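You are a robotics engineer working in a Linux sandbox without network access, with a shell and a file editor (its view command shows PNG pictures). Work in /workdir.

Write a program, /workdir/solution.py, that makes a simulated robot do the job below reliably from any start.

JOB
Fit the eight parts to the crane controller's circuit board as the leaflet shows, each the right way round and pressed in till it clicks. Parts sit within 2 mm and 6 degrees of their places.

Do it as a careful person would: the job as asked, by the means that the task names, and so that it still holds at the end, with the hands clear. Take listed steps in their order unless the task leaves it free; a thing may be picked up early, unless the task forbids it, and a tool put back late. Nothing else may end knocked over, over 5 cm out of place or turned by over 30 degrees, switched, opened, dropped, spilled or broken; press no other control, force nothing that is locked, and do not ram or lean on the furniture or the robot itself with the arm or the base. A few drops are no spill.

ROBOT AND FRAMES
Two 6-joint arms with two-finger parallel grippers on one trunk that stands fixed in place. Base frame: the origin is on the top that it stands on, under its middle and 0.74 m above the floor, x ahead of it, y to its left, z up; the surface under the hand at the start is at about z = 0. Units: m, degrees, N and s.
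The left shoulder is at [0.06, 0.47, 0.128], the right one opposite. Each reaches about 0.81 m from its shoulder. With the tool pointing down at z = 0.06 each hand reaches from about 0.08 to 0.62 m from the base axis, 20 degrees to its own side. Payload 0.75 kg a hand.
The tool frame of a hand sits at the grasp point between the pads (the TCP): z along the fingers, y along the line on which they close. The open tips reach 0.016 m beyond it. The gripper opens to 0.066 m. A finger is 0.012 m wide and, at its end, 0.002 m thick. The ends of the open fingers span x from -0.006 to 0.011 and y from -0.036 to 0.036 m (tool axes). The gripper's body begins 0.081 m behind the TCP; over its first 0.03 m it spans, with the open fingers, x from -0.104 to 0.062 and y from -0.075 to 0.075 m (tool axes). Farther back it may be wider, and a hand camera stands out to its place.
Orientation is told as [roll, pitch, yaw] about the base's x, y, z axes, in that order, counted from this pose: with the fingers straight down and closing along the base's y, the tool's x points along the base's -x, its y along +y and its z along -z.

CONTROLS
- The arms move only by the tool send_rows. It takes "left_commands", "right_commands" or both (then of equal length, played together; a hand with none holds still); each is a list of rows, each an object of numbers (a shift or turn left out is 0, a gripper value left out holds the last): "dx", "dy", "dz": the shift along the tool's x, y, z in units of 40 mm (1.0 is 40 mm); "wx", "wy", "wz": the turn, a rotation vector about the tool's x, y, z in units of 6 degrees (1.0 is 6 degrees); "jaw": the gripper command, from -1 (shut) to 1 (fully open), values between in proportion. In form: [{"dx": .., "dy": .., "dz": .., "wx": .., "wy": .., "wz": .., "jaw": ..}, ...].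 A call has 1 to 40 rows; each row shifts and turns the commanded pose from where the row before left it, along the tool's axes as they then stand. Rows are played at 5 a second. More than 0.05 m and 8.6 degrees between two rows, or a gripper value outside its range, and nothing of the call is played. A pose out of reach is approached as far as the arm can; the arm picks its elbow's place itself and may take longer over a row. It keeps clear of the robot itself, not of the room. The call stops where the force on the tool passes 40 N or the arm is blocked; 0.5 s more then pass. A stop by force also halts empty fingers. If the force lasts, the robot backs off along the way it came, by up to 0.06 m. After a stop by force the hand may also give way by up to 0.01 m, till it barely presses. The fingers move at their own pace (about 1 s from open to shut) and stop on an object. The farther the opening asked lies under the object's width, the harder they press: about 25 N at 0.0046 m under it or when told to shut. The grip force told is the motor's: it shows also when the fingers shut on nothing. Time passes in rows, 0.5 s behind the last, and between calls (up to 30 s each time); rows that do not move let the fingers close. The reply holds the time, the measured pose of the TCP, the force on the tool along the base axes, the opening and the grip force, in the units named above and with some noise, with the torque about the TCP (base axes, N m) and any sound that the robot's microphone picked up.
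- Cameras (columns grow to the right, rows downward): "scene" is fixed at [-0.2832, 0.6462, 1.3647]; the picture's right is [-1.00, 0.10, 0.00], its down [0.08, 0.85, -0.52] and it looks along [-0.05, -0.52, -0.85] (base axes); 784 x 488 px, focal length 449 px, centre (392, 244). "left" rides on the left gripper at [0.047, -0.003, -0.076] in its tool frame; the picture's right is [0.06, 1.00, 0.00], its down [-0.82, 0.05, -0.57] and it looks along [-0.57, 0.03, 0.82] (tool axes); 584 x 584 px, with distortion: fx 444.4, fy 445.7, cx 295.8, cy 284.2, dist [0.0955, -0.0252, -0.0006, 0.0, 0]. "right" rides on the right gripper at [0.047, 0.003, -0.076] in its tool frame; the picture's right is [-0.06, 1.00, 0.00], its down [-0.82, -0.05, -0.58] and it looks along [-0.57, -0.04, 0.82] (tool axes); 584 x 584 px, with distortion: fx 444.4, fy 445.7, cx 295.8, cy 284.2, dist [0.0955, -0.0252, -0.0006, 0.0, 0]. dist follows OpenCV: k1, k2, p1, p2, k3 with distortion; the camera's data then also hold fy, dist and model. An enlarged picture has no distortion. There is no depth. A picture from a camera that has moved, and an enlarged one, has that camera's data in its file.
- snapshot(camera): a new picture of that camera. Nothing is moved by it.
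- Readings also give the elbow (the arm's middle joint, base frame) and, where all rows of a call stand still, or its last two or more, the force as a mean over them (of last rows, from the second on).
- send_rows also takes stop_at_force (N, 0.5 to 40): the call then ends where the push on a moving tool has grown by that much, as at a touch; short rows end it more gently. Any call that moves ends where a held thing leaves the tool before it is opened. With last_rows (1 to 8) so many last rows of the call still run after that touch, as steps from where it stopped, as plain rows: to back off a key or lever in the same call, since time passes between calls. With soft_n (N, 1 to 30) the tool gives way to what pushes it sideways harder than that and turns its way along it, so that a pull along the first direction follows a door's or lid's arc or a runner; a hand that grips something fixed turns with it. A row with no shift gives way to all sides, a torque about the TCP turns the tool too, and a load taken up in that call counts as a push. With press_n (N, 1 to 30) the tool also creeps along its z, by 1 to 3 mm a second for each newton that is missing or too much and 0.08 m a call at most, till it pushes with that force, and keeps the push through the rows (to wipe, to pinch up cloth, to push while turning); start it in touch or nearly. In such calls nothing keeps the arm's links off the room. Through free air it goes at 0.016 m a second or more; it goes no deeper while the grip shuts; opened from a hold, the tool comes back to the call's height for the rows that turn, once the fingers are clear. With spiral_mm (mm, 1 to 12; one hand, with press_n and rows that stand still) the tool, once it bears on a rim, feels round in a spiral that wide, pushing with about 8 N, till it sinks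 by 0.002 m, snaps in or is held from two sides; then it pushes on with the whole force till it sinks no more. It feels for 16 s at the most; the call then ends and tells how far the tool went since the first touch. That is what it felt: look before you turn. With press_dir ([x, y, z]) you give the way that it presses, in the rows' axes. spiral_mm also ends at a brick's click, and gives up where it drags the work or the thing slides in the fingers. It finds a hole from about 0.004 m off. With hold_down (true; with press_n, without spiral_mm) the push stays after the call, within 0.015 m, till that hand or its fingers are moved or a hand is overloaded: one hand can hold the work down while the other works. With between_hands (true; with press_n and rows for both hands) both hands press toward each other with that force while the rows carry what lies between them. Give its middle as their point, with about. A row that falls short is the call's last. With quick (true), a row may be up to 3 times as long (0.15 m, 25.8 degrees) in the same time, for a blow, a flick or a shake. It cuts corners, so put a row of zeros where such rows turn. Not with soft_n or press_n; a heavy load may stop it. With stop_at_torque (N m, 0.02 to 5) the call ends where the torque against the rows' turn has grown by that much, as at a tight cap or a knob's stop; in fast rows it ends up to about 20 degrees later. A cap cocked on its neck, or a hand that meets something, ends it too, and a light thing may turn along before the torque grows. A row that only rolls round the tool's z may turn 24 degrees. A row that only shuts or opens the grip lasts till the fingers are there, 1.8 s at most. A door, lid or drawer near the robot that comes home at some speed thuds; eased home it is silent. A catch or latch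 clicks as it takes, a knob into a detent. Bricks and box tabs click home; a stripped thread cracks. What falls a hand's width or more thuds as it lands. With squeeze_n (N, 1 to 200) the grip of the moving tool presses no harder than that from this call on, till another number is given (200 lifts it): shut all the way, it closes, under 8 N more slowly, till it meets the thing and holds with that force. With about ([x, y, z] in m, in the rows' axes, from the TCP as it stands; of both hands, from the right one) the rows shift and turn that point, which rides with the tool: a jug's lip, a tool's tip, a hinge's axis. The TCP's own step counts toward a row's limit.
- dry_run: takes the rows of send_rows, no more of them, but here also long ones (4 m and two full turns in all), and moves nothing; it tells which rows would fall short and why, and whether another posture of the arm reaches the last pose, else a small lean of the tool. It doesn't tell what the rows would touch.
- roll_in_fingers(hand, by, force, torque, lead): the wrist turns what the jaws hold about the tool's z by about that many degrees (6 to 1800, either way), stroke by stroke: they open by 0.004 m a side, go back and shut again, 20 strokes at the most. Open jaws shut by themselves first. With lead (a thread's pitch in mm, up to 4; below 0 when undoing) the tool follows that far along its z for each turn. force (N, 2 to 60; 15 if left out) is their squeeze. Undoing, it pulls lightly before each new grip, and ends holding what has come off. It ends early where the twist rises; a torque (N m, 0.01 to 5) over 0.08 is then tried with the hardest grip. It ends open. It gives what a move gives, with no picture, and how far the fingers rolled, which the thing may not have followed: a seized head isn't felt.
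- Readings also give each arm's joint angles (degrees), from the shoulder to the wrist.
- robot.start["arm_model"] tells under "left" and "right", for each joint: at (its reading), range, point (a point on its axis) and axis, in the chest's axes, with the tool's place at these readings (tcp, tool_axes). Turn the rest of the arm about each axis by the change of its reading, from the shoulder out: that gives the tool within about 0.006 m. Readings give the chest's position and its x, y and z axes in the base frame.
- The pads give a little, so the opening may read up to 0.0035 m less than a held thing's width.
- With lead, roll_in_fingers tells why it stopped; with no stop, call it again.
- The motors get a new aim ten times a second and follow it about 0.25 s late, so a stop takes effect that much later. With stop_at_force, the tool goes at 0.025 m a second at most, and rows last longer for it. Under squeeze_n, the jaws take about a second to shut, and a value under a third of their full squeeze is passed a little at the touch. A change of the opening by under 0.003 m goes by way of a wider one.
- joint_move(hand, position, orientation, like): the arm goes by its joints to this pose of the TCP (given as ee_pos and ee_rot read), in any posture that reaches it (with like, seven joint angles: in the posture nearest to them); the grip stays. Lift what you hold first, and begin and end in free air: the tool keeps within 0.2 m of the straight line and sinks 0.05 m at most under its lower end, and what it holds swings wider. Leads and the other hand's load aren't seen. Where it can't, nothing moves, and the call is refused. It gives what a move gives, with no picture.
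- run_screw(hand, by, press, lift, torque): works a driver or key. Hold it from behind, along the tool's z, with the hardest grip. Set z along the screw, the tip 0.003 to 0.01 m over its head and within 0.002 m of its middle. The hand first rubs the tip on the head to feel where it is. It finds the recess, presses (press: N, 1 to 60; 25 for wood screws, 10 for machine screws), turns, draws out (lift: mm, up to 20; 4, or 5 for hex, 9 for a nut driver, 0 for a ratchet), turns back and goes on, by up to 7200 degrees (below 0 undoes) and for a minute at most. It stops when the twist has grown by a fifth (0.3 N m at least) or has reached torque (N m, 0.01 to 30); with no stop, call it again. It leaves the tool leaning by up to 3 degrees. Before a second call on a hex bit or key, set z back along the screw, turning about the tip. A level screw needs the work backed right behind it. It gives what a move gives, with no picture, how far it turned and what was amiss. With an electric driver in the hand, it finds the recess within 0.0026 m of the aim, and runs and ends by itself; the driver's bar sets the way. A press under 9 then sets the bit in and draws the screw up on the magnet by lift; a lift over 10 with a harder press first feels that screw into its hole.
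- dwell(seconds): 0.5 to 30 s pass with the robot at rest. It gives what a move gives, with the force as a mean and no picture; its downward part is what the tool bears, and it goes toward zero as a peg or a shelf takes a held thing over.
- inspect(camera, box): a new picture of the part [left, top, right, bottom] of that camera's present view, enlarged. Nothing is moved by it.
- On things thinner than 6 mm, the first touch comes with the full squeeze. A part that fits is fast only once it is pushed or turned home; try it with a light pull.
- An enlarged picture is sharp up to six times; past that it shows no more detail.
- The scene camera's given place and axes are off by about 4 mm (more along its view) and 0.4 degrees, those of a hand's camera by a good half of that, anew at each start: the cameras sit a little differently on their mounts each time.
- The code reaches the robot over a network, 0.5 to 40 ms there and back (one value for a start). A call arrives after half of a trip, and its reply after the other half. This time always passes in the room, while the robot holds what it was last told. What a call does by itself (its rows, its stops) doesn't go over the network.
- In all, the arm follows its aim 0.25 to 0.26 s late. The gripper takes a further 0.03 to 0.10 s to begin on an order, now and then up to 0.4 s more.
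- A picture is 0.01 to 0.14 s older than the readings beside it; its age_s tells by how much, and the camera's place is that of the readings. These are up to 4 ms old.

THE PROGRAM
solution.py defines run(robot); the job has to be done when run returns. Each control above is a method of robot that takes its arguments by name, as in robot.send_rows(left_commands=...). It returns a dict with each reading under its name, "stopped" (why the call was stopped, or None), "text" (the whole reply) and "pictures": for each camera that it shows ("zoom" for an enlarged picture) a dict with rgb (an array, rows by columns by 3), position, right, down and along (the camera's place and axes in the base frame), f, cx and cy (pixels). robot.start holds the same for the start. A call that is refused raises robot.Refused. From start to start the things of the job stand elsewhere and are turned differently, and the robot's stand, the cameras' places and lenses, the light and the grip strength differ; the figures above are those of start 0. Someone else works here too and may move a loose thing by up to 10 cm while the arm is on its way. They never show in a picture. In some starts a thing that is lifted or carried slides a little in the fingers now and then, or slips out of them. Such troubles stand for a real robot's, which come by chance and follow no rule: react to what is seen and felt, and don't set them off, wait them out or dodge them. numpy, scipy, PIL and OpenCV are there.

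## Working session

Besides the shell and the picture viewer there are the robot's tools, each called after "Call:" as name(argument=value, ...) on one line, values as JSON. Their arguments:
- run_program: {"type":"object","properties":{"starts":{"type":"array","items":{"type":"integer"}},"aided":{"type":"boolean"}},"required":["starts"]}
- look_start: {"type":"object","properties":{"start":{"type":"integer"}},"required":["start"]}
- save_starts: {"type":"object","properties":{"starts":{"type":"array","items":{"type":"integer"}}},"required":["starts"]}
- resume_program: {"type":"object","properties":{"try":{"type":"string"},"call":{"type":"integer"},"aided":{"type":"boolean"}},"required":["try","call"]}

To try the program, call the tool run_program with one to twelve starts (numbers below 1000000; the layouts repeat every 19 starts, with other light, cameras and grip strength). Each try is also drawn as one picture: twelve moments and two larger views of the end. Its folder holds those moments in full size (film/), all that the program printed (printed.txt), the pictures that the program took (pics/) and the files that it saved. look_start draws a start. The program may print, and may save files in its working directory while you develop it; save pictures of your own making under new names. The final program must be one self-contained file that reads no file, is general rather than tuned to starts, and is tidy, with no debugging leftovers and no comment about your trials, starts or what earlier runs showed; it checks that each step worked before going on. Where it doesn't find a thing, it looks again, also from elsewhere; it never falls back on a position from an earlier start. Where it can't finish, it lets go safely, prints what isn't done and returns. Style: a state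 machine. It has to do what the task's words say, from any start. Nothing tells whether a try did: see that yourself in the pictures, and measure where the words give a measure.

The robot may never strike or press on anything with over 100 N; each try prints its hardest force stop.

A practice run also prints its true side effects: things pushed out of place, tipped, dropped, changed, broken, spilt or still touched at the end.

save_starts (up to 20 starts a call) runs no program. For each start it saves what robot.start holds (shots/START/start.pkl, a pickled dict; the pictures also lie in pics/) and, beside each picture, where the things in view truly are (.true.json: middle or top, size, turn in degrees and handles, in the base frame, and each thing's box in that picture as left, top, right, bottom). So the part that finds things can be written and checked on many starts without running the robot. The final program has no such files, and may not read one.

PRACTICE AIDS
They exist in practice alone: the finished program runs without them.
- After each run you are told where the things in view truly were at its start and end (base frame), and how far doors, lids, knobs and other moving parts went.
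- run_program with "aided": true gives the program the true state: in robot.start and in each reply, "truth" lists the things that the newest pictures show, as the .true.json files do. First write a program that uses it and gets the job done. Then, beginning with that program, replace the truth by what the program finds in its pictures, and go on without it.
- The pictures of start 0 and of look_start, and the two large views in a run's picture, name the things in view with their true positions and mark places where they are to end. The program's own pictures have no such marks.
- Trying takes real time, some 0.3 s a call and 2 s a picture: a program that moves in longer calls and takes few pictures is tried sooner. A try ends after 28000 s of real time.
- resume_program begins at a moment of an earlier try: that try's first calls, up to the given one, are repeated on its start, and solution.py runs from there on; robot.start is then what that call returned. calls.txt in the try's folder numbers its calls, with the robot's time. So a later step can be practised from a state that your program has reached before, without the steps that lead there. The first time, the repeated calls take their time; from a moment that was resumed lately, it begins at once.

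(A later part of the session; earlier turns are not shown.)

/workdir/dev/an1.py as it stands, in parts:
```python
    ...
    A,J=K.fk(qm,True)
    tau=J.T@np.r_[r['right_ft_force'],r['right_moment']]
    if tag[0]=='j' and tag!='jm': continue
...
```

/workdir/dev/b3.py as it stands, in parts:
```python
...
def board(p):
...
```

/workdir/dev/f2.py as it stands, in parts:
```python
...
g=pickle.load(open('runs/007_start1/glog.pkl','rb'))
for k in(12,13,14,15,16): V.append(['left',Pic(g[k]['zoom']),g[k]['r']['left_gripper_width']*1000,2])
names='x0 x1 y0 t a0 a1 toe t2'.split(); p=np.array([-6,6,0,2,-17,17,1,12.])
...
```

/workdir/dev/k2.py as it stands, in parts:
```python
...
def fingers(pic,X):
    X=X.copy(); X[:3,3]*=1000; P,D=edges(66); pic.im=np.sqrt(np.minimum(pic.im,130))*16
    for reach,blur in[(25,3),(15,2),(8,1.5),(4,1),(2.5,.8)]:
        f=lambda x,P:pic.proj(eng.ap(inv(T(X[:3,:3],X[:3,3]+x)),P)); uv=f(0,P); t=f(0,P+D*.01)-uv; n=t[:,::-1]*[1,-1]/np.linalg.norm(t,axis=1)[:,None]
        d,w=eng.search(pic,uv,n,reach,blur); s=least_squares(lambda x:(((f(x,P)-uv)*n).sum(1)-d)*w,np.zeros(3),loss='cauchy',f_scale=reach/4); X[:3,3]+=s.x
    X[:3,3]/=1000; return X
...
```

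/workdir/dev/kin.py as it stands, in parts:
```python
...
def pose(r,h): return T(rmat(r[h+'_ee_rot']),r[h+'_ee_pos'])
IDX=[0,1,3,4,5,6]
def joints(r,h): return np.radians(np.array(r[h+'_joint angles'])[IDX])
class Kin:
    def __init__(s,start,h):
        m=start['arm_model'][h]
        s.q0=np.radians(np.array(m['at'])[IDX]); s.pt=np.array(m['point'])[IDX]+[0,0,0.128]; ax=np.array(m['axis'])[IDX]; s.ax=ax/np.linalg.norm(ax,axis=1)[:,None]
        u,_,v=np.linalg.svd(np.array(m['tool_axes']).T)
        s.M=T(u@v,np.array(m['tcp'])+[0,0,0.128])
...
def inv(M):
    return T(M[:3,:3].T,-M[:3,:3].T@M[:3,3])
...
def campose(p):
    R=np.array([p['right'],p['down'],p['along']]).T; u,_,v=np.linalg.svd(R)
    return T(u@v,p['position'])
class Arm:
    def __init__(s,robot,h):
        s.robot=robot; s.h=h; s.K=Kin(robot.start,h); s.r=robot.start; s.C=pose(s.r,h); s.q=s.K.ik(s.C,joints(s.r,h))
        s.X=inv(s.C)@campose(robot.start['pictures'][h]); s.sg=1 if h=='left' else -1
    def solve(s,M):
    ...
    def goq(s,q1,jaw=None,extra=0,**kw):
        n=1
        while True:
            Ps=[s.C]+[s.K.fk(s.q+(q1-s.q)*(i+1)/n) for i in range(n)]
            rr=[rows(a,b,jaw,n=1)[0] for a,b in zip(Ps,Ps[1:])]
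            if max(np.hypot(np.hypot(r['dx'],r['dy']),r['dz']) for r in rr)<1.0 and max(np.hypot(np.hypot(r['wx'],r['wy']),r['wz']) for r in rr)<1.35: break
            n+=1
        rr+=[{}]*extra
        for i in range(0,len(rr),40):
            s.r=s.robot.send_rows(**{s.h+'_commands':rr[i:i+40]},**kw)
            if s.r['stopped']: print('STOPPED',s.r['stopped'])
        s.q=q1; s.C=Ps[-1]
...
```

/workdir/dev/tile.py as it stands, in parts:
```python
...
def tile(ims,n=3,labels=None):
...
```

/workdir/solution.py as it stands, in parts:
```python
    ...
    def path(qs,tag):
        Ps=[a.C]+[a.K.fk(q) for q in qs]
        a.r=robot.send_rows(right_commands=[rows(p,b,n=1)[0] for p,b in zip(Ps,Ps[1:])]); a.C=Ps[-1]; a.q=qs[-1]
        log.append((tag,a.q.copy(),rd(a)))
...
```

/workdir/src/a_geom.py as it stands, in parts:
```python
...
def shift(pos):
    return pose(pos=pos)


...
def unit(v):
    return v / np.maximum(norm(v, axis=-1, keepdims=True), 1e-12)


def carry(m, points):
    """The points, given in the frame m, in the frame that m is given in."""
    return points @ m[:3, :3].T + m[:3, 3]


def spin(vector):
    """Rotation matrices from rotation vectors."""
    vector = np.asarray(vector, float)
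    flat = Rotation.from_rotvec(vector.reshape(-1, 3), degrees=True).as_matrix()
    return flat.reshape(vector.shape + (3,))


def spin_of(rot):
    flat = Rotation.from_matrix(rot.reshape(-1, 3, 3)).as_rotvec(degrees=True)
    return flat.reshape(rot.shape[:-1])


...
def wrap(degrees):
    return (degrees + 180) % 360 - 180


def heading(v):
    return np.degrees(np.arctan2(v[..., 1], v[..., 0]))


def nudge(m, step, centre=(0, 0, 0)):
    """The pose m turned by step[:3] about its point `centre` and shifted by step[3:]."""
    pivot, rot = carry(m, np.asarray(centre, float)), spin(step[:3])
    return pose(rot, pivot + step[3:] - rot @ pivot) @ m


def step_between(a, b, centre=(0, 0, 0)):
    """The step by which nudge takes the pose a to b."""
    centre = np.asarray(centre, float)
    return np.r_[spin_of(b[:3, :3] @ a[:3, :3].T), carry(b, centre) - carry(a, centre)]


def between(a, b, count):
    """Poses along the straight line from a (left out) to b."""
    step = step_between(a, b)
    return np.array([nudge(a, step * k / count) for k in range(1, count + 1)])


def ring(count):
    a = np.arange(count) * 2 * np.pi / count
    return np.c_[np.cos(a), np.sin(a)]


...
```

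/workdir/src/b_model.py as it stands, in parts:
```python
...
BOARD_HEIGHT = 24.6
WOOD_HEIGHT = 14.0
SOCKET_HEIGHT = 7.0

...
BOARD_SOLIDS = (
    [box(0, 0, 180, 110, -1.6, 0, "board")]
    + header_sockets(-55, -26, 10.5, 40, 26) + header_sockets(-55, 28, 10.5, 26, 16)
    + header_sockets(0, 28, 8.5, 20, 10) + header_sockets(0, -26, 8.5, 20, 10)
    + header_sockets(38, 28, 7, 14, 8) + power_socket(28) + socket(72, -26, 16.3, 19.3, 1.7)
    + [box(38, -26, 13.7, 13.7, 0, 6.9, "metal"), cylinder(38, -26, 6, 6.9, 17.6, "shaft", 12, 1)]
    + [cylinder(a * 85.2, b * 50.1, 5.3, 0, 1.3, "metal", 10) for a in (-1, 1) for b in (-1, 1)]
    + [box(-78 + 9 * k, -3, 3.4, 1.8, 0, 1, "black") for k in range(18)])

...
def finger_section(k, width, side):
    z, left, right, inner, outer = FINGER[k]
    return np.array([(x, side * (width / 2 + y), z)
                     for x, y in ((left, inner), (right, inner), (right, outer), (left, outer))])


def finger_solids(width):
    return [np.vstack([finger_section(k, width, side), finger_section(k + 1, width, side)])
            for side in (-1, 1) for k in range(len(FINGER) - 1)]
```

```bash
cd /workdir && python - <<'E'
s=open('src/b_model.py').read()
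s=s.replace("SOCKET_HEIGHT = 7.0","SOCKET_HEIGHT = 6.75").replace('[box(0, 0, 180, 110, -1.6, 0, "board")]','[box(0, 0, 180, 110, -1.6, 0, "board"), box(0, 0, 194.2, 122.3, -10.6, -8.5, "metal")]').replace('3.4, 1.8, 0, 1, "black")','3.4, 1.8, 0, 0.2, "black")').replace('"shaft", 12, 1)','"shaft", 12, 1.5)')
open('src/b_model.py','w').write(s)
E
cat > src/c_vision.py <<'E'


# ---------------------------------------------------------------- seeing

# Hue, its tolerance, and the ranges of saturation and brightness.
TINTS = {
    "blue": (224, 14, 0.35, 0.95, 0.12, 1), "red": (2, 10, 0.4, 1, 0.15, 1),
    "orange": (29, 6, 0.66, 1, 0.25, 1), "green": (124, 14, 0.35, 0.85, 0.12, 1),
    "rose": (352, 10, 0.35, 0.75, 0.2, 0.95), "yellow": (43, 6, 0.66, 1, 0.25, 1),
    "hole": (36, 10, 0.66, 1, 0.1, 0.7), "black": (0, 180, 0, 0.35, 0, 0.24),
    "metal": (40, 180, 0, 0.35, 0.3, 1), "wire": (40, 180, 0, 0.35, 0.3, 1),
    "board": (138, 20, 0.3, 1, 0.15, 0.9), "cloth": (180, 14, 0.3, 1, 0.1, 0.9)}


def to_hsv(image):
    hsv = cv2.cvtColor(image / 255, cv2.COLOR_RGB2HSV)
    hsv[..., 1] *= 1.04 * hsv[..., 2] / (hsv[..., 2] + 0.04)
    return hsv


def mismatch(hsv, tint):
    """0 where the colours are of this tint, rising to 1 where they are not."""
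    hue, sat, val = hsv[..., 0], hsv[..., 1], hsv[..., 2]

    def beyond(x, low, high):
        return np.maximum(np.maximum(low - x, x - high), 0)

    off_hue = np.radians(np.maximum(np.abs(wrap(hue - tint[0])) - tint[1], 0)) * sat
    off = ((off_hue ** 2 + beyond(sat, *tint[2:4]) ** 2) * (val / (val + 0.1) / 0.07) ** 2
           + (beyond(np.sqrt(val), tint[4] ** 0.5, tint[5] ** 0.5) / 0.045) ** 2)
    return off / (1 + off)


def sample(image, uv, border=cv2.BORDER_REPLICATE):
    uv = uv.astype(np.float32)
    return cv2.remap(image, uv[..., 0], uv[..., 1], cv2.INTER_LINEAR, borderMode=border)


class Picture:
    """A picture without distortion. `free` marks where nothing known hides the view."""

    def __init__(self, data, camera):
        self.camera, self.f, self.middle = camera, data["f"], np.array([data["cx"], data["cy"]])
        self.image = data["rgb"].astype(np.float32)
        self.free = np.full(self.image.shape[:2], 255, np.uint8)
        if "dist" in data:
            ideal = np.array([[self.f, 0, data["cx"]], [0, self.f, data["cy"]], [0, 0, 1]])
            lens = ideal.copy()
            lens[1, 1] = data["fy"]
            self.image, self.free = (cv2.undistort(a, lens, np.array(data["dist"], float), None, ideal)
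                                     for a in (self.image, self.free))
        self.free = cv2.erode((self.free == 255).astype(np.uint8), np.ones((7, 7)), borderValue=0)
        self.blurs = {}

    def blurred(self, sigma):
        sigma = round(sigma * 4) / 4
        if sigma not in self.blurs:
            self.blurs[sigma] = cv2.GaussianBlur(self.image, (0, 0), sigma)
        return self.blurs[sigma]

    def project(self, local):
        return local[..., :2] / np.maximum(local[..., 2:], 1) * self.f + self.middle

    def pixel(self, points):
        return self.project(carry(inv(self.camera), points))

    def rays(self, uv):
        """Rays through these pixels in the base frame, one unit deep."""
        local = np.concatenate([(uv - self.middle) / self.f, np.ones(uv.shape[:-1] + (1,))], -1)
        return local @ self.camera[:3, :3].T

    def at_height(self, uv, height):
        rays, eye = self.rays(uv), self.camera[:3, 3]
        return eye + rays * (height - eye[2]) / np.minimum(rays[..., 2:], -1e-3)

    def scale(self, point):
        """Pixels to the mm at this point."""
        return self.f / max(carry(inv(self.camera), point)[2], 20)

    def shows(self, uv):
        flat = uv.reshape(-1, 1, 2)
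        if not len(flat):
            return np.zeros(uv.shape[:-1], bool)
        size = np.array(self.free.shape[::-1]) - 1
        index = np.clip(np.round(flat[:, 0]), 0, size).astype(int)
        return self.free[index[:, 1], index[:, 0]].reshape(uv.shape[:-1]) > 0

    def hide(self, corners, margin=1.0):
        """Marks the hull of these points, widened by `margin`, as hidden."""
        local = carry(inv(self.camera), corners)
        local[:, 2] = np.maximum(local[:, 2], 8)
        outline = cv2.convexHull(np.clip(self.project(local), -3e4, 3e4).astype(np.int32))
        cv2.fillConvexPoly(self.free, outline, 0)
        cv2.polylines(self.free, [outline], True, 0, int(2 * margin * self.f / local[:, 2].max()) + 3)


class Edges:
    """The points on a shape's edges that a picture shows, and the materials on their two sides."""

    def __init__(self, shape, picture, m, aside=1.5):
        points = carry(m, shape.points)
        depth, uv = carry(inv(picture.camera), points)[:, 2], picture.pixel(points)
        tangent = picture.pixel(points + 0.1 * shape.along @ m[:3, :3].T) - uv
        keep = np.flatnonzero((depth > 15) & picture.shows(uv)
                              & (norm(tangent, axis=1) * depth / picture.f > 0.02))
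        eye = carry(inv(m), picture.camera[:3, 3])

        def cast(pixels):
            return shape.cast(eye, picture.rays(pixels) @ m[:3, :3])

        keep = keep[cast(uv[keep])[0] > depth[keep] - 0.15]
        across = unit(tangent[keep, ::-1] * [1, -1])
        (_, a, normal_a), (_, b, normal_b) = (cast(uv[keep] + s * aside * across) for s in (-1, 1))
        a, b = shape.material[a], shape.material[b]
        clear = (a != b) | ((a != "ground") & ((normal_a * normal_b).sum(1) < 0.6))
        self.points, self.uv = shape.points[keep[clear]], uv[keep[clear]]
        self.across, self.sides = across[clear], (a[clear], b[clear])


def steepest(picture, uv, across, reach, blur):
    """How far along `across` the nearest clear step in colour lies, and how clear it is (0 to 1)."""
    pitch = max(0.5, blur / 2)
    offsets = np.arange(-int(reach / pitch) - 3, int(reach / pitch) + 4) * pitch
    profile = sample(picture.blurred(blur), uv[:, None] + across[:, None] * offsets[:, None])
    slope = norm(profile[:, 2:] - profile[:, :-2], axis=2) / (2 * pitch)
    slope *= np.sqrt(130 / (profile[:, 1:-1].mean(2) + 20))
    inner, offsets = slope[:, 1:-1], offsets[2:-2]
    merit = np.where((inner >= slope[:, :-2]) & (inner > slope[:, 2:]),
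                     np.sqrt(inner) * np.exp(-0.7 * (offsets / reach) ** 2), 0)
    best, rows = merit.argmax(1), np.arange(len(uv))
    a, b, c = (slope[rows, best + k] for k in range(3))
    fine = np.clip((a - c) / np.minimum(a - 2 * b + c, -1e-6) / 2, -0.5, 0.5)
    return offsets[best] + pitch * fine, np.clip(b * blur / 6, 0, 1) * (merit.max(1) > 0)


class Fit:
    """Moves a shape till its edges lie on those in some pictures.

    spread: how far the pose may be expected to differ from the first one, as turns and shifts
    about the given axes. The last picture counts as taken from exactly where its camera is
    held to be; the others may lie a little off.
    """

    def __init__(self, shape, pictures, start, spread=(30, 30, 30, 30, 30, 30), axes=np.eye(3)):
        self.shape, self.pictures, self.pose, self.expected = shape, pictures, start, start
        both = np.kron(np.eye(2), axes)
        self.prior = both @ np.diag(1 / np.square(spread, dtype=float)) @ both.T
        self.offsets = np.zeros((len(pictures), 3))
        self.certainty, self.support, self.count = self.prior, 0.0, 0

    def seen_in(self, k):
        return shift(self.offsets[k]) @ self.pose

    def scale(self, k):
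        return self.pictures[k].scale(carry(self.pose, self.shape.centre))

    def by_edges(self, *reaches):
        for reach in reaches:
            edges = [Edges(self.shape, p, self.seen_in(k)) for k, p in enumerate(self.pictures)]
            for _ in range(2):
                marks = []
                for k, (picture, e) in enumerate(zip(self.pictures, edges)):
                    if len(e.points):
                        pixels = max(2.0, reach * self.scale(k))
                        uv = picture.pixel(carry(self.seen_in(k), e.points))
                        off, weight = steepest(picture, uv, e.across, pixels, max(0.75, pixels / 5))
                        marks.append((k, e.points, e.across, (uv * e.across).sum(1) + off, weight,
                                      pixels / 2.5))
                self.solve(marks)
        return self

    def by_colour(self, palettes, *reaches):
        for reach in reaches:
            marks = []
            for k, (picture, palette) in enumerate(zip(self.pictures, palettes)):
                pixels = reach * self.scale(k)
                e = Edges(self.shape, picture, self.seen_in(k), 0.25 * self.scale(k))
                use = e.sides[0] != e.sides[1]
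                if use.any():
                    off, weight = palette.border(e.uv[use], e.across[use], e.sides[0][use],
                                                 e.sides[1][use], pixels)
                    marks.append((k, e.points[use], e.across[use],
                                  (e.uv * e.across).sum(1)[use] + off, weight, 0.7 * pixels))
            self.solve(marks)
        return self

    def solve(self, marks):
        count = len(self.pictures)
        looseness = np.repeat([0.8] * (count - 1) + [0.01], 3)
        for _ in range(3):
            normal = np.diag(np.r_[np.zeros(6), 1 / looseness ** 2])
            normal[:6, :6] = self.prior
            pull = normal @ np.r_[step_between(self.pose, self.expected, self.shape.centre),
                                  -self.offsets.ravel()]
            self.support, self.count = 0.0, 0
            for k, points, across, goal, weight, tolerance in marks:
                picture, m = self.pictures[k], self.seen_in(k)
                points = carry(m, points)
                local = carry(inv(picture.camera), points)
                miss = goal - (picture.project(local) * across).sum(1)
                slope = (np.c_[across, -(across * local[:, :2]).sum(1) / local[:, 2]]
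                         * (picture.f / local[:, 2:])) @ picture.camera[:3, :3].T
                jacobian = np.zeros((len(miss), len(pull)))
                jacobian[:, :3] = np.radians(np.cross(points - carry(m, self.shape.centre), slope))
                jacobian[:, 3:6] = jacobian[:, 6 + 3 * k:9 + 3 * k] = slope
                weight = weight / (1 + (miss / tolerance) ** 2) ** 2
                self.support, self.count = self.support + weight.sum(), self.count + len(miss)
                weight = weight / (1 + (0.25 * self.scale(k)) ** 2 + tolerance ** 2)
                normal += jacobian.T @ (jacobian * weight[:, None])
                pull += jacobian.T @ (weight * miss)
            step = np.linalg.solve(normal, pull)
            self.pose = nudge(self.pose, step[:6], self.shape.centre)
            self.offsets += step[6:].reshape(-1, 3)
            self.certainty = normal[:6, :6]

    @property
    def quality(self):
        """The share of the edge points that found their edge."""
        return self.support / max(self.count, 20)


def finger_mount(picture, mount, width):
    """The camera's pose in the tool frame, corrected by where the picture shows the fingers."""
    points, along = [], []
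    for side in (-1, 1):
        tip, root = finger_section(0, width, side), finger_section(1, width, side)
        for a, b, spots in ((tip[2], root[2], np.linspace(0.05, 0.6, 14)),
                            (tip[0], tip[1], np.linspace(0.15, 0.85, 10)),
                            (tip[0], root[0], np.linspace(0.05, 1, 18))):
            points += [a + (b - a) * k for k in spots]
            along += [unit(b - a)] * len(spots)
    points, along = np.array(points), np.array(along)
    picture.image, picture.blurs = np.sqrt(np.minimum(picture.image, 130)) * 16, {}

    def pixels(move, where):
        return picture.project(carry(inv(shift(move) @ mount), where))

    def refine(move, stages):
        for reach, blur in stages:
            uv = pixels(move, points)
            across = unit((pixels(move, points + 0.1 * along) - uv)[:, ::-1] * [1, -1])
            off, weight = steepest(picture, uv, across, reach, blur)
            found = least_squares(lambda x: (((pixels(x, points) - uv) * across).sum(1) - off) * weight,
                                  move, loss="cauchy", f_scale=reach / 4)
            move = found.x
        return (weight * (np.abs(found.fun) < 0.8)).mean(), move

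    stages = ((22, 3), (14, 2), (8, 1.5), (4, 1), (2.5, 0.75))
    quality, move = max((refine(np.array([x, y, 0.0]), stages) for x in (-3, 0, 3) for y in (-2, 2)),
                        key=lambda tried: tried[0])
    return shift(move) @ mount, quality


def board_guesses(picture):
    """Rough poses of the board, from laying its plan over the green in the picture."""
    pitch = 2.0
    green = (0.6 - mismatch(to_hsv(picture.blurred(1.5)), TINTS["board"])) * picture.free
    centre = picture.at_height(picture.middle, BOARD_HEIGHT)
    steps = np.arange(-130, 131) * pitch
    grid = np.dstack(np.meshgrid(steps, steps) + (np.zeros((len(steps),) * 2),))
    plan = np.full((76, 110), -0.6, np.float32)
    for corners, material in BOARD_SOLIDS[:1] + BOARD_SOLIDS[2:]:
        outline = cv2.convexHull(np.round(corners[:, :2] / pitch + [54.5, 37.5]).astype(np.int32))
        cv2.fillConvexPoly(plan, outline, 1.0 if material in ("board", "green") else -1.0)
    found = []
    for yaw in range(-180, 180, 4):
        m = pose(spin(yaw * Z), centre)
        flat = sample(green.astype(np.float32), picture.pixel(carry(m, grid)), cv2.BORDER_CONSTANT)
        _, merit, _, (u, v) = cv2.minMaxLoc(cv2.matchTemplate(flat, plan, cv2.TM_CCORR))
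        found.append((merit, yaw, m @ shift([(u + 54.5 - 130) * pitch, (v + 37.5 - 130) * pitch, 0])))
    found.sort(key=lambda guess: -guess[0])
    other = next(guess for guess in found if abs(wrap(guess[1] - found[0][1])) > 150)
    return [found[0][2], other[2]]


class Palette:
    """For each pixel of a picture, how badly it suits each material of a part and the ground."""

    def __init__(self, picture, kind, point):
        hsv = to_hsv(picture.blurred(1.0))
        uv = picture.pixel(point) + (ring(126)[:, None] * kind.radius * picture.scale(point)
                                     * np.array([[1.15], [1.3], [1.5]]))
        around = sample(picture.image, uv)[picture.shows(uv)]
        if len(around) < 30:
            around = picture.image[::20, ::20].reshape(-1, 3)
        foreign = np.min([mismatch(to_hsv(around[None]), TINTS[m])[0] for m in kind.marked], 0) > 0.5
        around = around[foreign] if foreign.sum() > 20 else around
        cv2.setRNGSeed(1)
        _, labels, means = cv2.kmeans(around, 5, None, (cv2.TERM_CRITERIA_MAX_ITER, 10, 0), 1,
                                      cv2.KMEANS_PP_CENTERS)
        grounds = [(h, 4 + 2 / (s + 0.02), s - 0.05, s + 0.1, min(max(0.45 * v, 0.18), v), 1.2 * v)
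                   for k, (h, s, v) in enumerate(to_hsv(means[None])[0]) if (labels == k).mean() > 0.04]
        self.cost = {"ground": np.minimum(np.min([mismatch(hsv, t) for t in grounds], 0), 0.8)}
        for m in kind.materials:
            cost = mismatch(hsv, TINTS[m])
            self.cost[m] = cost if m in kind.marked else 0.15 + 0.5 * cost
        for m in self.cost:
            self.cost[m] = np.where(picture.free, self.cost[m], 0.5).astype(np.float32)

    def gain(self, material):
        return self.cost["ground"] - self.cost[material]

    def border(self, uv, across, before, after, reach):
        """How far along `across` one material gives way to the other, and how sure that is."""
        offsets = np.linspace(-reach, reach, 20)
        spots = uv[:, None] + across[:, None] * offsets[:, None]
        excess = sum(sample(cost, spots) * ((before == m) * 1.0 - (after == m))[:, None]
                     for m, cost in self.cost.items())
        total, offsets = np.cumsum(excess, 1)[:, :-1], (offsets[1:] + offsets[:-1]) / 2
        chance = np.exp(-1.5 * (total - total.min(1, keepdims=True)) - (offsets / reach) ** 2)
        chance /= chance.sum(1, keepdims=True)
        mean = chance @ offsets
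        variance = chance @ offsets ** 2 - mean ** 2
        return mean, (np.abs(mean) < 0.85 * reach) / (1 + variance / (0.15 * reach) ** 2)
E
cat > src/d_arm.py <<'E'


# ---------------------------------------------------------------- the arms

JOINTS = [0, 1, 3, 4, 5, 6]
OPEN = 66.0


class Arm:
    """One arm with its gripper and camera.

    Joint angles are always as the motors read them. `errors` holds what lies between those and
    the truth: the six joints' zeros, the stand's turn and shift, and the camera's turn. `lag`
    holds, for each joint, by how much its command must lead it: at all times, for each mm of
    the load's lever, and against friction.
    """

    def __init__(self, robot, side):
        self.robot, self.side = robot, side
        model = robot.start["arm_model"][side]
        chest = pose(Rotation.from_matrix(np.array(robot.start["chest axes"]).T).as_matrix(),
                     np.array(robot.start["chest position"]) * 1000)
        self.datum, self.limits = np.array(model["at"])[JOINTS], np.array(model["range"])[JOINTS]
        self.pivots = carry(chest, np.array(model["point"])[JOINTS] * 1000)
        self.axes = unit(np.array(model["axis"])[JOINTS]) @ chest[:3, :3].T
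        self.datum_tool = chest @ pose(Rotation.from_matrix(np.array(model["tool_axes"]).T).as_matrix(),
                                       np.array(model["tcp"]) * 1000)
        self.errors, self.sightings = np.zeros(15), []
        self.lag = np.tile([0.0, 0.0, 0.45], (6, 1))
        self.doubt = np.tile(np.diag([0.5, 0.002, 0.2]) ** 2, (6, 1, 1))
        self.read(robot.start)
        self.command, self.asked = self.q.copy(), OPEN
        data = robot.start["pictures"][side]
        axes = Rotation.from_matrix(np.array([data["right"], data["down"], data["along"]]).T)
        self.plain_mount = inv(self.chain(self.q)[0]) @ pose(axes.as_matrix(),
                                                             np.array(data["position"]) * 1000)
        self.lens = data

    # -- kinematics

    def chain(self, q):
        """The tool's pose, and the joints' pivots and axes, as the motors see them."""
        turns = spin(self.axes * (q - self.datum)[..., None])
        m, pivots, axes = np.eye(4), [], []
        for k in range(6):
            m = m @ pose(turns[..., k, :, :], self.pivots[k] - turns[..., k, :, :] @ self.pivots[k])
            pivots.append(m[..., :3, :3] @ self.pivots[k] + m[..., :3, 3])
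            axes.append(m[..., :3, :3] @ self.axes[k])
        return m @ self.datum_tool, np.stack(pivots, -2), np.stack(axes, -2)

    def unchain(self, tools, q):
        """Joint angles near q for these poses as the motors see them, and whether they get there."""
        q = np.broadcast_to(q, tools.shape[:-2] + (6,)).copy()
        for _ in range(25):
            m, pivots, axes = self.chain(q)
            miss = np.concatenate([spin_of(tools[..., :3, :3] @ np.swapaxes(m[..., :3, :3], -1, -2)) * 4,
                                   tools[..., :3, 3] - m[..., :3, 3]], -1)
            if np.abs(miss).max() < 1e-3:
                break
            slopes = np.concatenate([axes * 4, np.radians(np.cross(axes, m[..., None, :3, 3] - pivots))], -1)
            step = np.linalg.solve(slopes @ np.swapaxes(slopes, -1, -2) + 1e-3 * np.eye(6),
                                   slopes @ miss[..., None])[..., 0]
            q += step * np.minimum(1, 25 / (np.abs(step).max(-1, keepdims=True) + 1e-9))
        return q, np.abs(miss).max(-1) < 0.05

    def stand(self, errors):
        return nudge(np.eye(4), errors[6:12], self.pivots[1])

    def forward(self, q, errors=None):
        errors = self.errors if errors is None else errors
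        return self.stand(errors) @ self.chain(q + errors[:6])[0]

    def solve(self, tools, near=None):
        """Joint angles for these true poses, and how many degrees they keep from any limit."""
        tools = inv(self.stand(self.errors)) @ tools
        if near is None:
            def bearings(m):
                out = heading(m[..., :3, 3] - 200 * m[..., :3, 2] - self.pivots[1])
                return out, heading(m[..., :3, 1]) - out

            (out, roll), (out_now, roll_now) = bearings(tools), bearings(self.datum_tool)
            near = np.broadcast_to([0.0, 15, 75, 0, 90, 0], out.shape + (6,)).copy()
            near[..., 0] = wrap(self.datum[0] + np.sign(self.axes[0, 2]) * (out - out_now))
            near[..., 5] = wrap(self.datum[5] + np.sign(self.axes[5, 2]) * (roll - roll_now))
        q, reached = self.unchain(tools, near)
        q = wrap(q - self.errors[:6])
        low = np.maximum(self.limits[:, 0], [-180, -180, 6, -110, 15, -180])
        high = np.minimum(self.limits[:, 1], [180, 180, 180, 110, 180, 180])
        return q, np.where(reached, np.minimum(q - low, high - q).min(-1), -99)

    @property
    def tool(self):
        return self.forward(self.q)

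    def mount_with(self, errors):
        return self.plain_mount @ pose(spin(errors[12:]))

    @property
    def mount(self):
        return self.mount_with(self.errors)

    def sighting_misses(self, errors, board):
        """By how much the board's sightings disagree with these errors, in their own spreads."""
        if not self.sightings:
            return np.zeros(0)
        cameras = self.forward(np.array([q for q, _, _ in self.sightings]), errors) @ self.mount_with(errors)
        return np.concatenate([weight @ step_between(board, camera @ seen)
                               for camera, (_, seen, weight) in zip(cameras, self.sightings)])

    # -- moving

    def read(self, reply):
        name = self.side + "_"
        rot = Rotation.from_euler("xyz", reply[name + "ee_rot"], degrees=True).as_matrix() @ DOWN
        self.q = self.unchain(pose(rot, np.array(reply[name + "ee_pos"]) * 1000),
                              np.array(reply[name + "joint angles"])[JOINTS])[0]
        self.width = reply[name + "gripper_width"] * 1000
        self.force = np.array(reply[name + "ft_force"])
        self.reply = reply

    def lag_terms(self, q, way):
        tool, pivots, axes = self.chain(q)
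        lever = np.cross(axes, carry(tool, -140 * Z) - pivots)[:, 2]
        return np.c_[np.ones(6), lever, way]

    def command_for(self, q, way):
        """The command that brings the joints to q when they come this way (-1, 0 or 1 each)."""
        return q + (self.lag * self.lag_terms(q, way)).sum(1)

    def learn_lag(self, way):
        """Learns from where the joints that ran this way through free air have come to rest."""
        terms = self.lag_terms(self.q, way)
        for k in np.flatnonzero(way):
            self.doubt[k, 0, 0] += 0.03 ** 2
            spread = self.doubt[k] @ terms[k]
            gain = spread / (terms[k] @ spread + 0.18 ** 2)
            self.lag[k] += gain * (self.command[k] - self.q[k] - self.lag[k] @ terms[k])
            self.doubt[k] -= np.outer(gain, spread)

    def forget_command(self):
        """After a touch the robot moves its command by an amount that it does not tell."""
        self.command = self.command_for(self.q, np.zeros(6))
        self.doubt[:, 0, 0] += 0.7 ** 2

    def send(self, commands, pace=40.0, rest=0, **options):
        """Plays joint commands as rows of at most `pace` mm. Tells why it was stopped, if it was."""
        rows, last = [], self.command
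        for command in commands:
            for count in itertools.count(1):
                tools = self.chain(np.linspace(last, command, count + 1))[0]
                steps = inv(tools[:-1]) @ tools[1:]
                moves, turns = steps[:, :3, 3], spin_of(steps[:, :3, :3])
                if norm(moves, axis=1).max() <= pace and norm(turns, axis=1).max() <= 8.2:
                    break
            rows += [dict(zip(("dx", "dy", "dz", "wx", "wy", "wz"), row))
                     for row in np.c_[moves / 40, turns / 6].tolist()]
            last = command
        rows += [{} for _ in range(rest)]
        rows[0]["jaw"] = float(np.clip(self.asked / 33 - 1, -1, 1))
        for k in range(0, len(rows), 40):
            self.read(self.robot.send_rows(**{self.side + "_commands": rows[k:k + 40]}, **options))
            DEBUG.sent(self, last, rows[k:k + 40], options)  #DBG
            if self.reply["stopped"] or "press_n" in options:
                self.forget_command()
                return self.reply["stopped"]
        self.command = np.array(last)
        return None

    def follow(self, path, pace=40.0, free=True, **options):
        """Runs through these joint angles, leading each joint against its friction."""
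        commands, last, way = [], self.q, np.zeros(6)
        for q in path:
            way = np.sign(q - last) * (np.abs(q - last) > 0.25)
            commands.append(self.command_for(q, way))
            last, far = q, np.abs(q - last) > 1.2
        stopped = self.send(commands, pace, **options)
        if free and not stopped:
            self.learn_lag(way * far)
        return stopped

    def slide(self, tool, pace=10.0, free=True, **options):
        """Goes straight to this true pose."""
        count = int(norm(step_between(self.tool, tool)) / 15) + 1
        return self.follow(self.solve(between(self.tool, tool, count), self.q)[0], pace, free, **options)

    def grip(self, width, **options):
        self.asked = width
        self.send([], rest=1, **options)

    # -- looking

    def picture(self, data):
        picture = Picture(data, self.tool @ self.mount)
        for corners in finger_solids(self.width):
            picture.hide(carry(self.tool, corners))
        DEBUG.picture(self, data, picture)  #DBG
        return picture

    def snapshot(self):
        return self.picture(self.robot.snapshot(camera=self.side)["pictures"][self.side])

    def close_up(self, point, radius):
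        """An enlarged picture of what lies within `radius` of a point."""
        local = carry(inv(self.tool @ self.mount), point)
        size = np.array(self.lens["rgb"].shape[1::-1])
        half = np.clip(radius * self.lens["f"] / max(local[2], 20), 50, size.min() / 2)
        middle = local[:2] / max(local[2], 20) * self.lens["f"] + [self.lens["cx"], self.lens["cy"]]
        middle = np.clip(middle, half, size - half)
        frame = np.r_[middle - half, middle + half].astype(int).tolist()
        return self.picture(self.robot.inspect(camera=self.side, box=frame)["pictures"]["zoom"])

    def aimed(self, points, bearings, leans, distances, raised=0.22):
        """Tool poses whose camera has a point this far off and this much above its middle.

        The camera looks along the bearing; a lean of 0 leaves the fingers straight down.
        """
        rot = spin(np.multiply.outer(bearings, Z)) @ spin(np.multiply.outer(leans, -Y)) @ DOWN
        sight = np.multiply.outer(distances, self.mount[:3, :3] @ unit(np.array([0, -raised, 1])))
        return pose(rot, points - (rot @ (sight + self.mount[:3, 3])[..., None])[..., 0])


def calibrate(arms, board, board_known):
    """Sets the arms' errors from their sightings of the board. Returns the board's pose."""
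    spreads = np.r_[np.full(6, 3.0), np.full(3, 0.4), np.full(3, 3.0), np.full(3, 0.3)]

    def unpack(x):
        return x[3:].reshape(-1, 15), nudge(board, np.r_[0, 0, x[:3], 0])

    def misses(x):
        errors, moved = unpack(x)
        return np.concatenate([x[:3] * (100 if board_known else 0.001), (errors / spreads).ravel()]
                              + [arm.sighting_misses(e, moved) for arm, e in zip(arms, errors)])

    start = np.concatenate([np.zeros(3)] + [arm.errors for arm in arms])
    errors, moved = unpack(least_squares(misses, start, loss="soft_l1", f_scale=2.5, max_nfev=25).x)
    for arm, e in zip(arms, errors):
        arm.errors = e
    return moved
E
python - <<'E'
import pickle,sys,numpy as np
sys.path.insert(0,'/workdir/dev')
import kin
L=pickle.load(open('/workdir/runs/005_start0/log.pkl','rb'))
for e in L[:3]:
    z=e['zoom']; print({k:v for k,v in z.items() if k!='rgb'}); print((kin.inv(kin.pose(e['r'],e['h']))@kin.campose(z)).round(3))
st=pickle.load(open('/workdir/shots/0/start.pkl','rb')); print(st.keys()); print(st['text'][:1500])
E
```

```text
{'position': array([0.3974, 0.1721, 0.1349]), 'right': array([ 0.5499, -0.8346, -0.0322]), 'down': array([-0.3598, -0.2715,  0.8927]), 'along': array([-0.7538, -0.4793, -0.4495]), 'f': 1176.3, 'cx': 273.1, 'cy': 581.6, 'age_s': 0.018}
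[[ 0.059 -0.817 -0.573  0.047]
 [ 0.998  0.049  0.033 -0.003]
 [ 0.001 -0.574  0.819 -0.075]
 [ 0.     0.     0.     1.   ]]
{'position': array([0.2231, 0.2095, 0.1327]), 'right': array([ 0.8394,  0.5429, -0.0264]), 'down': array([ 0.2667, -0.3691,  0.8903]), 'along': array([ 0.4736, -0.7544, -0.4546]), 'f': 1155.4, 'cx': 309.3, 'cy': 576.3, 'age_s': 0.021}
[[ 0.06  -0.817 -0.574  0.048]
 [ 0.998  0.049  0.035 -0.003]
 [-0.    -0.575  0.818 -0.075]
 [ 0.     0.     0.     1.   ]]
{'position': array([0.18  , 0.0352, 0.1346]), 'right': array([-0.5425,  0.8395, -0.0303]), 'down': array([0.3626, 0.2665, 0.893 ]), 'along': array([ 0.7578,  0.4735, -0.449 ]), 'f': 1155.4, 'cx': 301.6, 'cy': 597.5, 'age_s': 0.037}
[[ 0.06  -0.816 -0.575  0.047]
 [ 0.998  0.048  0.036 -0.003]
 [-0.001 -0.576  0.818 -0.075]
 [ 0.     0.     0.     1.   ]]
dict_keys(['stopped', 'text', 'time', 'left_ee_pos', 'left_ee_rot', 'left_ft_force', 'left_moment', 'left_gripper_width', 'left_grip_force', 'left_joint angles', 'left_elbow', 'right_ee_pos', 'right_ee_rot', 'right_ft_force', 'right_moment', 'right_gripper_width', 'right_grip_force', 'right_joint angles', 'right_elbow', 'chest position', 'chest axes', 'pictures', 'arm_model'])
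time: 0.0
left_ee_pos: [0.3412, 0.0893, 0.2211]
left_ee_rot: [1.0, 0.8, -0.2]
left_ft_force: [0.2, 0.7, 0.1]
left_moment: [0.04, 0.0, 0.01]
left_gripper_width: 0.0658
left_grip_force: 0.1
left_joint angles: [53.5, 25.2, 0.0, 55.9, 0.1, 100.3, 53.2]
left_elbow: [0.1714, 0.3223, 0.3738]
right_ee_pos: [0.3195, -0.1483, 0.2223]
right_ee_rot: [-0.9, 0.8, 0.4]
right_ft_force: [-1.1, -0.1, -0.2]
right_moment: [-0.04, 0.01, 0.02]
right_gripper_width: 0.066
right_grip_force: 0.0
right_joint angles: [51.1, 11.4, 0.0, 76.4, 0.0, 93.5, 50.7]
right_elbow: [0.1357, -0.3779, 0.4113]
chest position: [0.0001, -0.0001, 0.1281]
chest axes: [[1.0, 0.0004, 0.0], [-0.0004, 1.0, 0.0], [0.0, 0.0, 1.0]]
```

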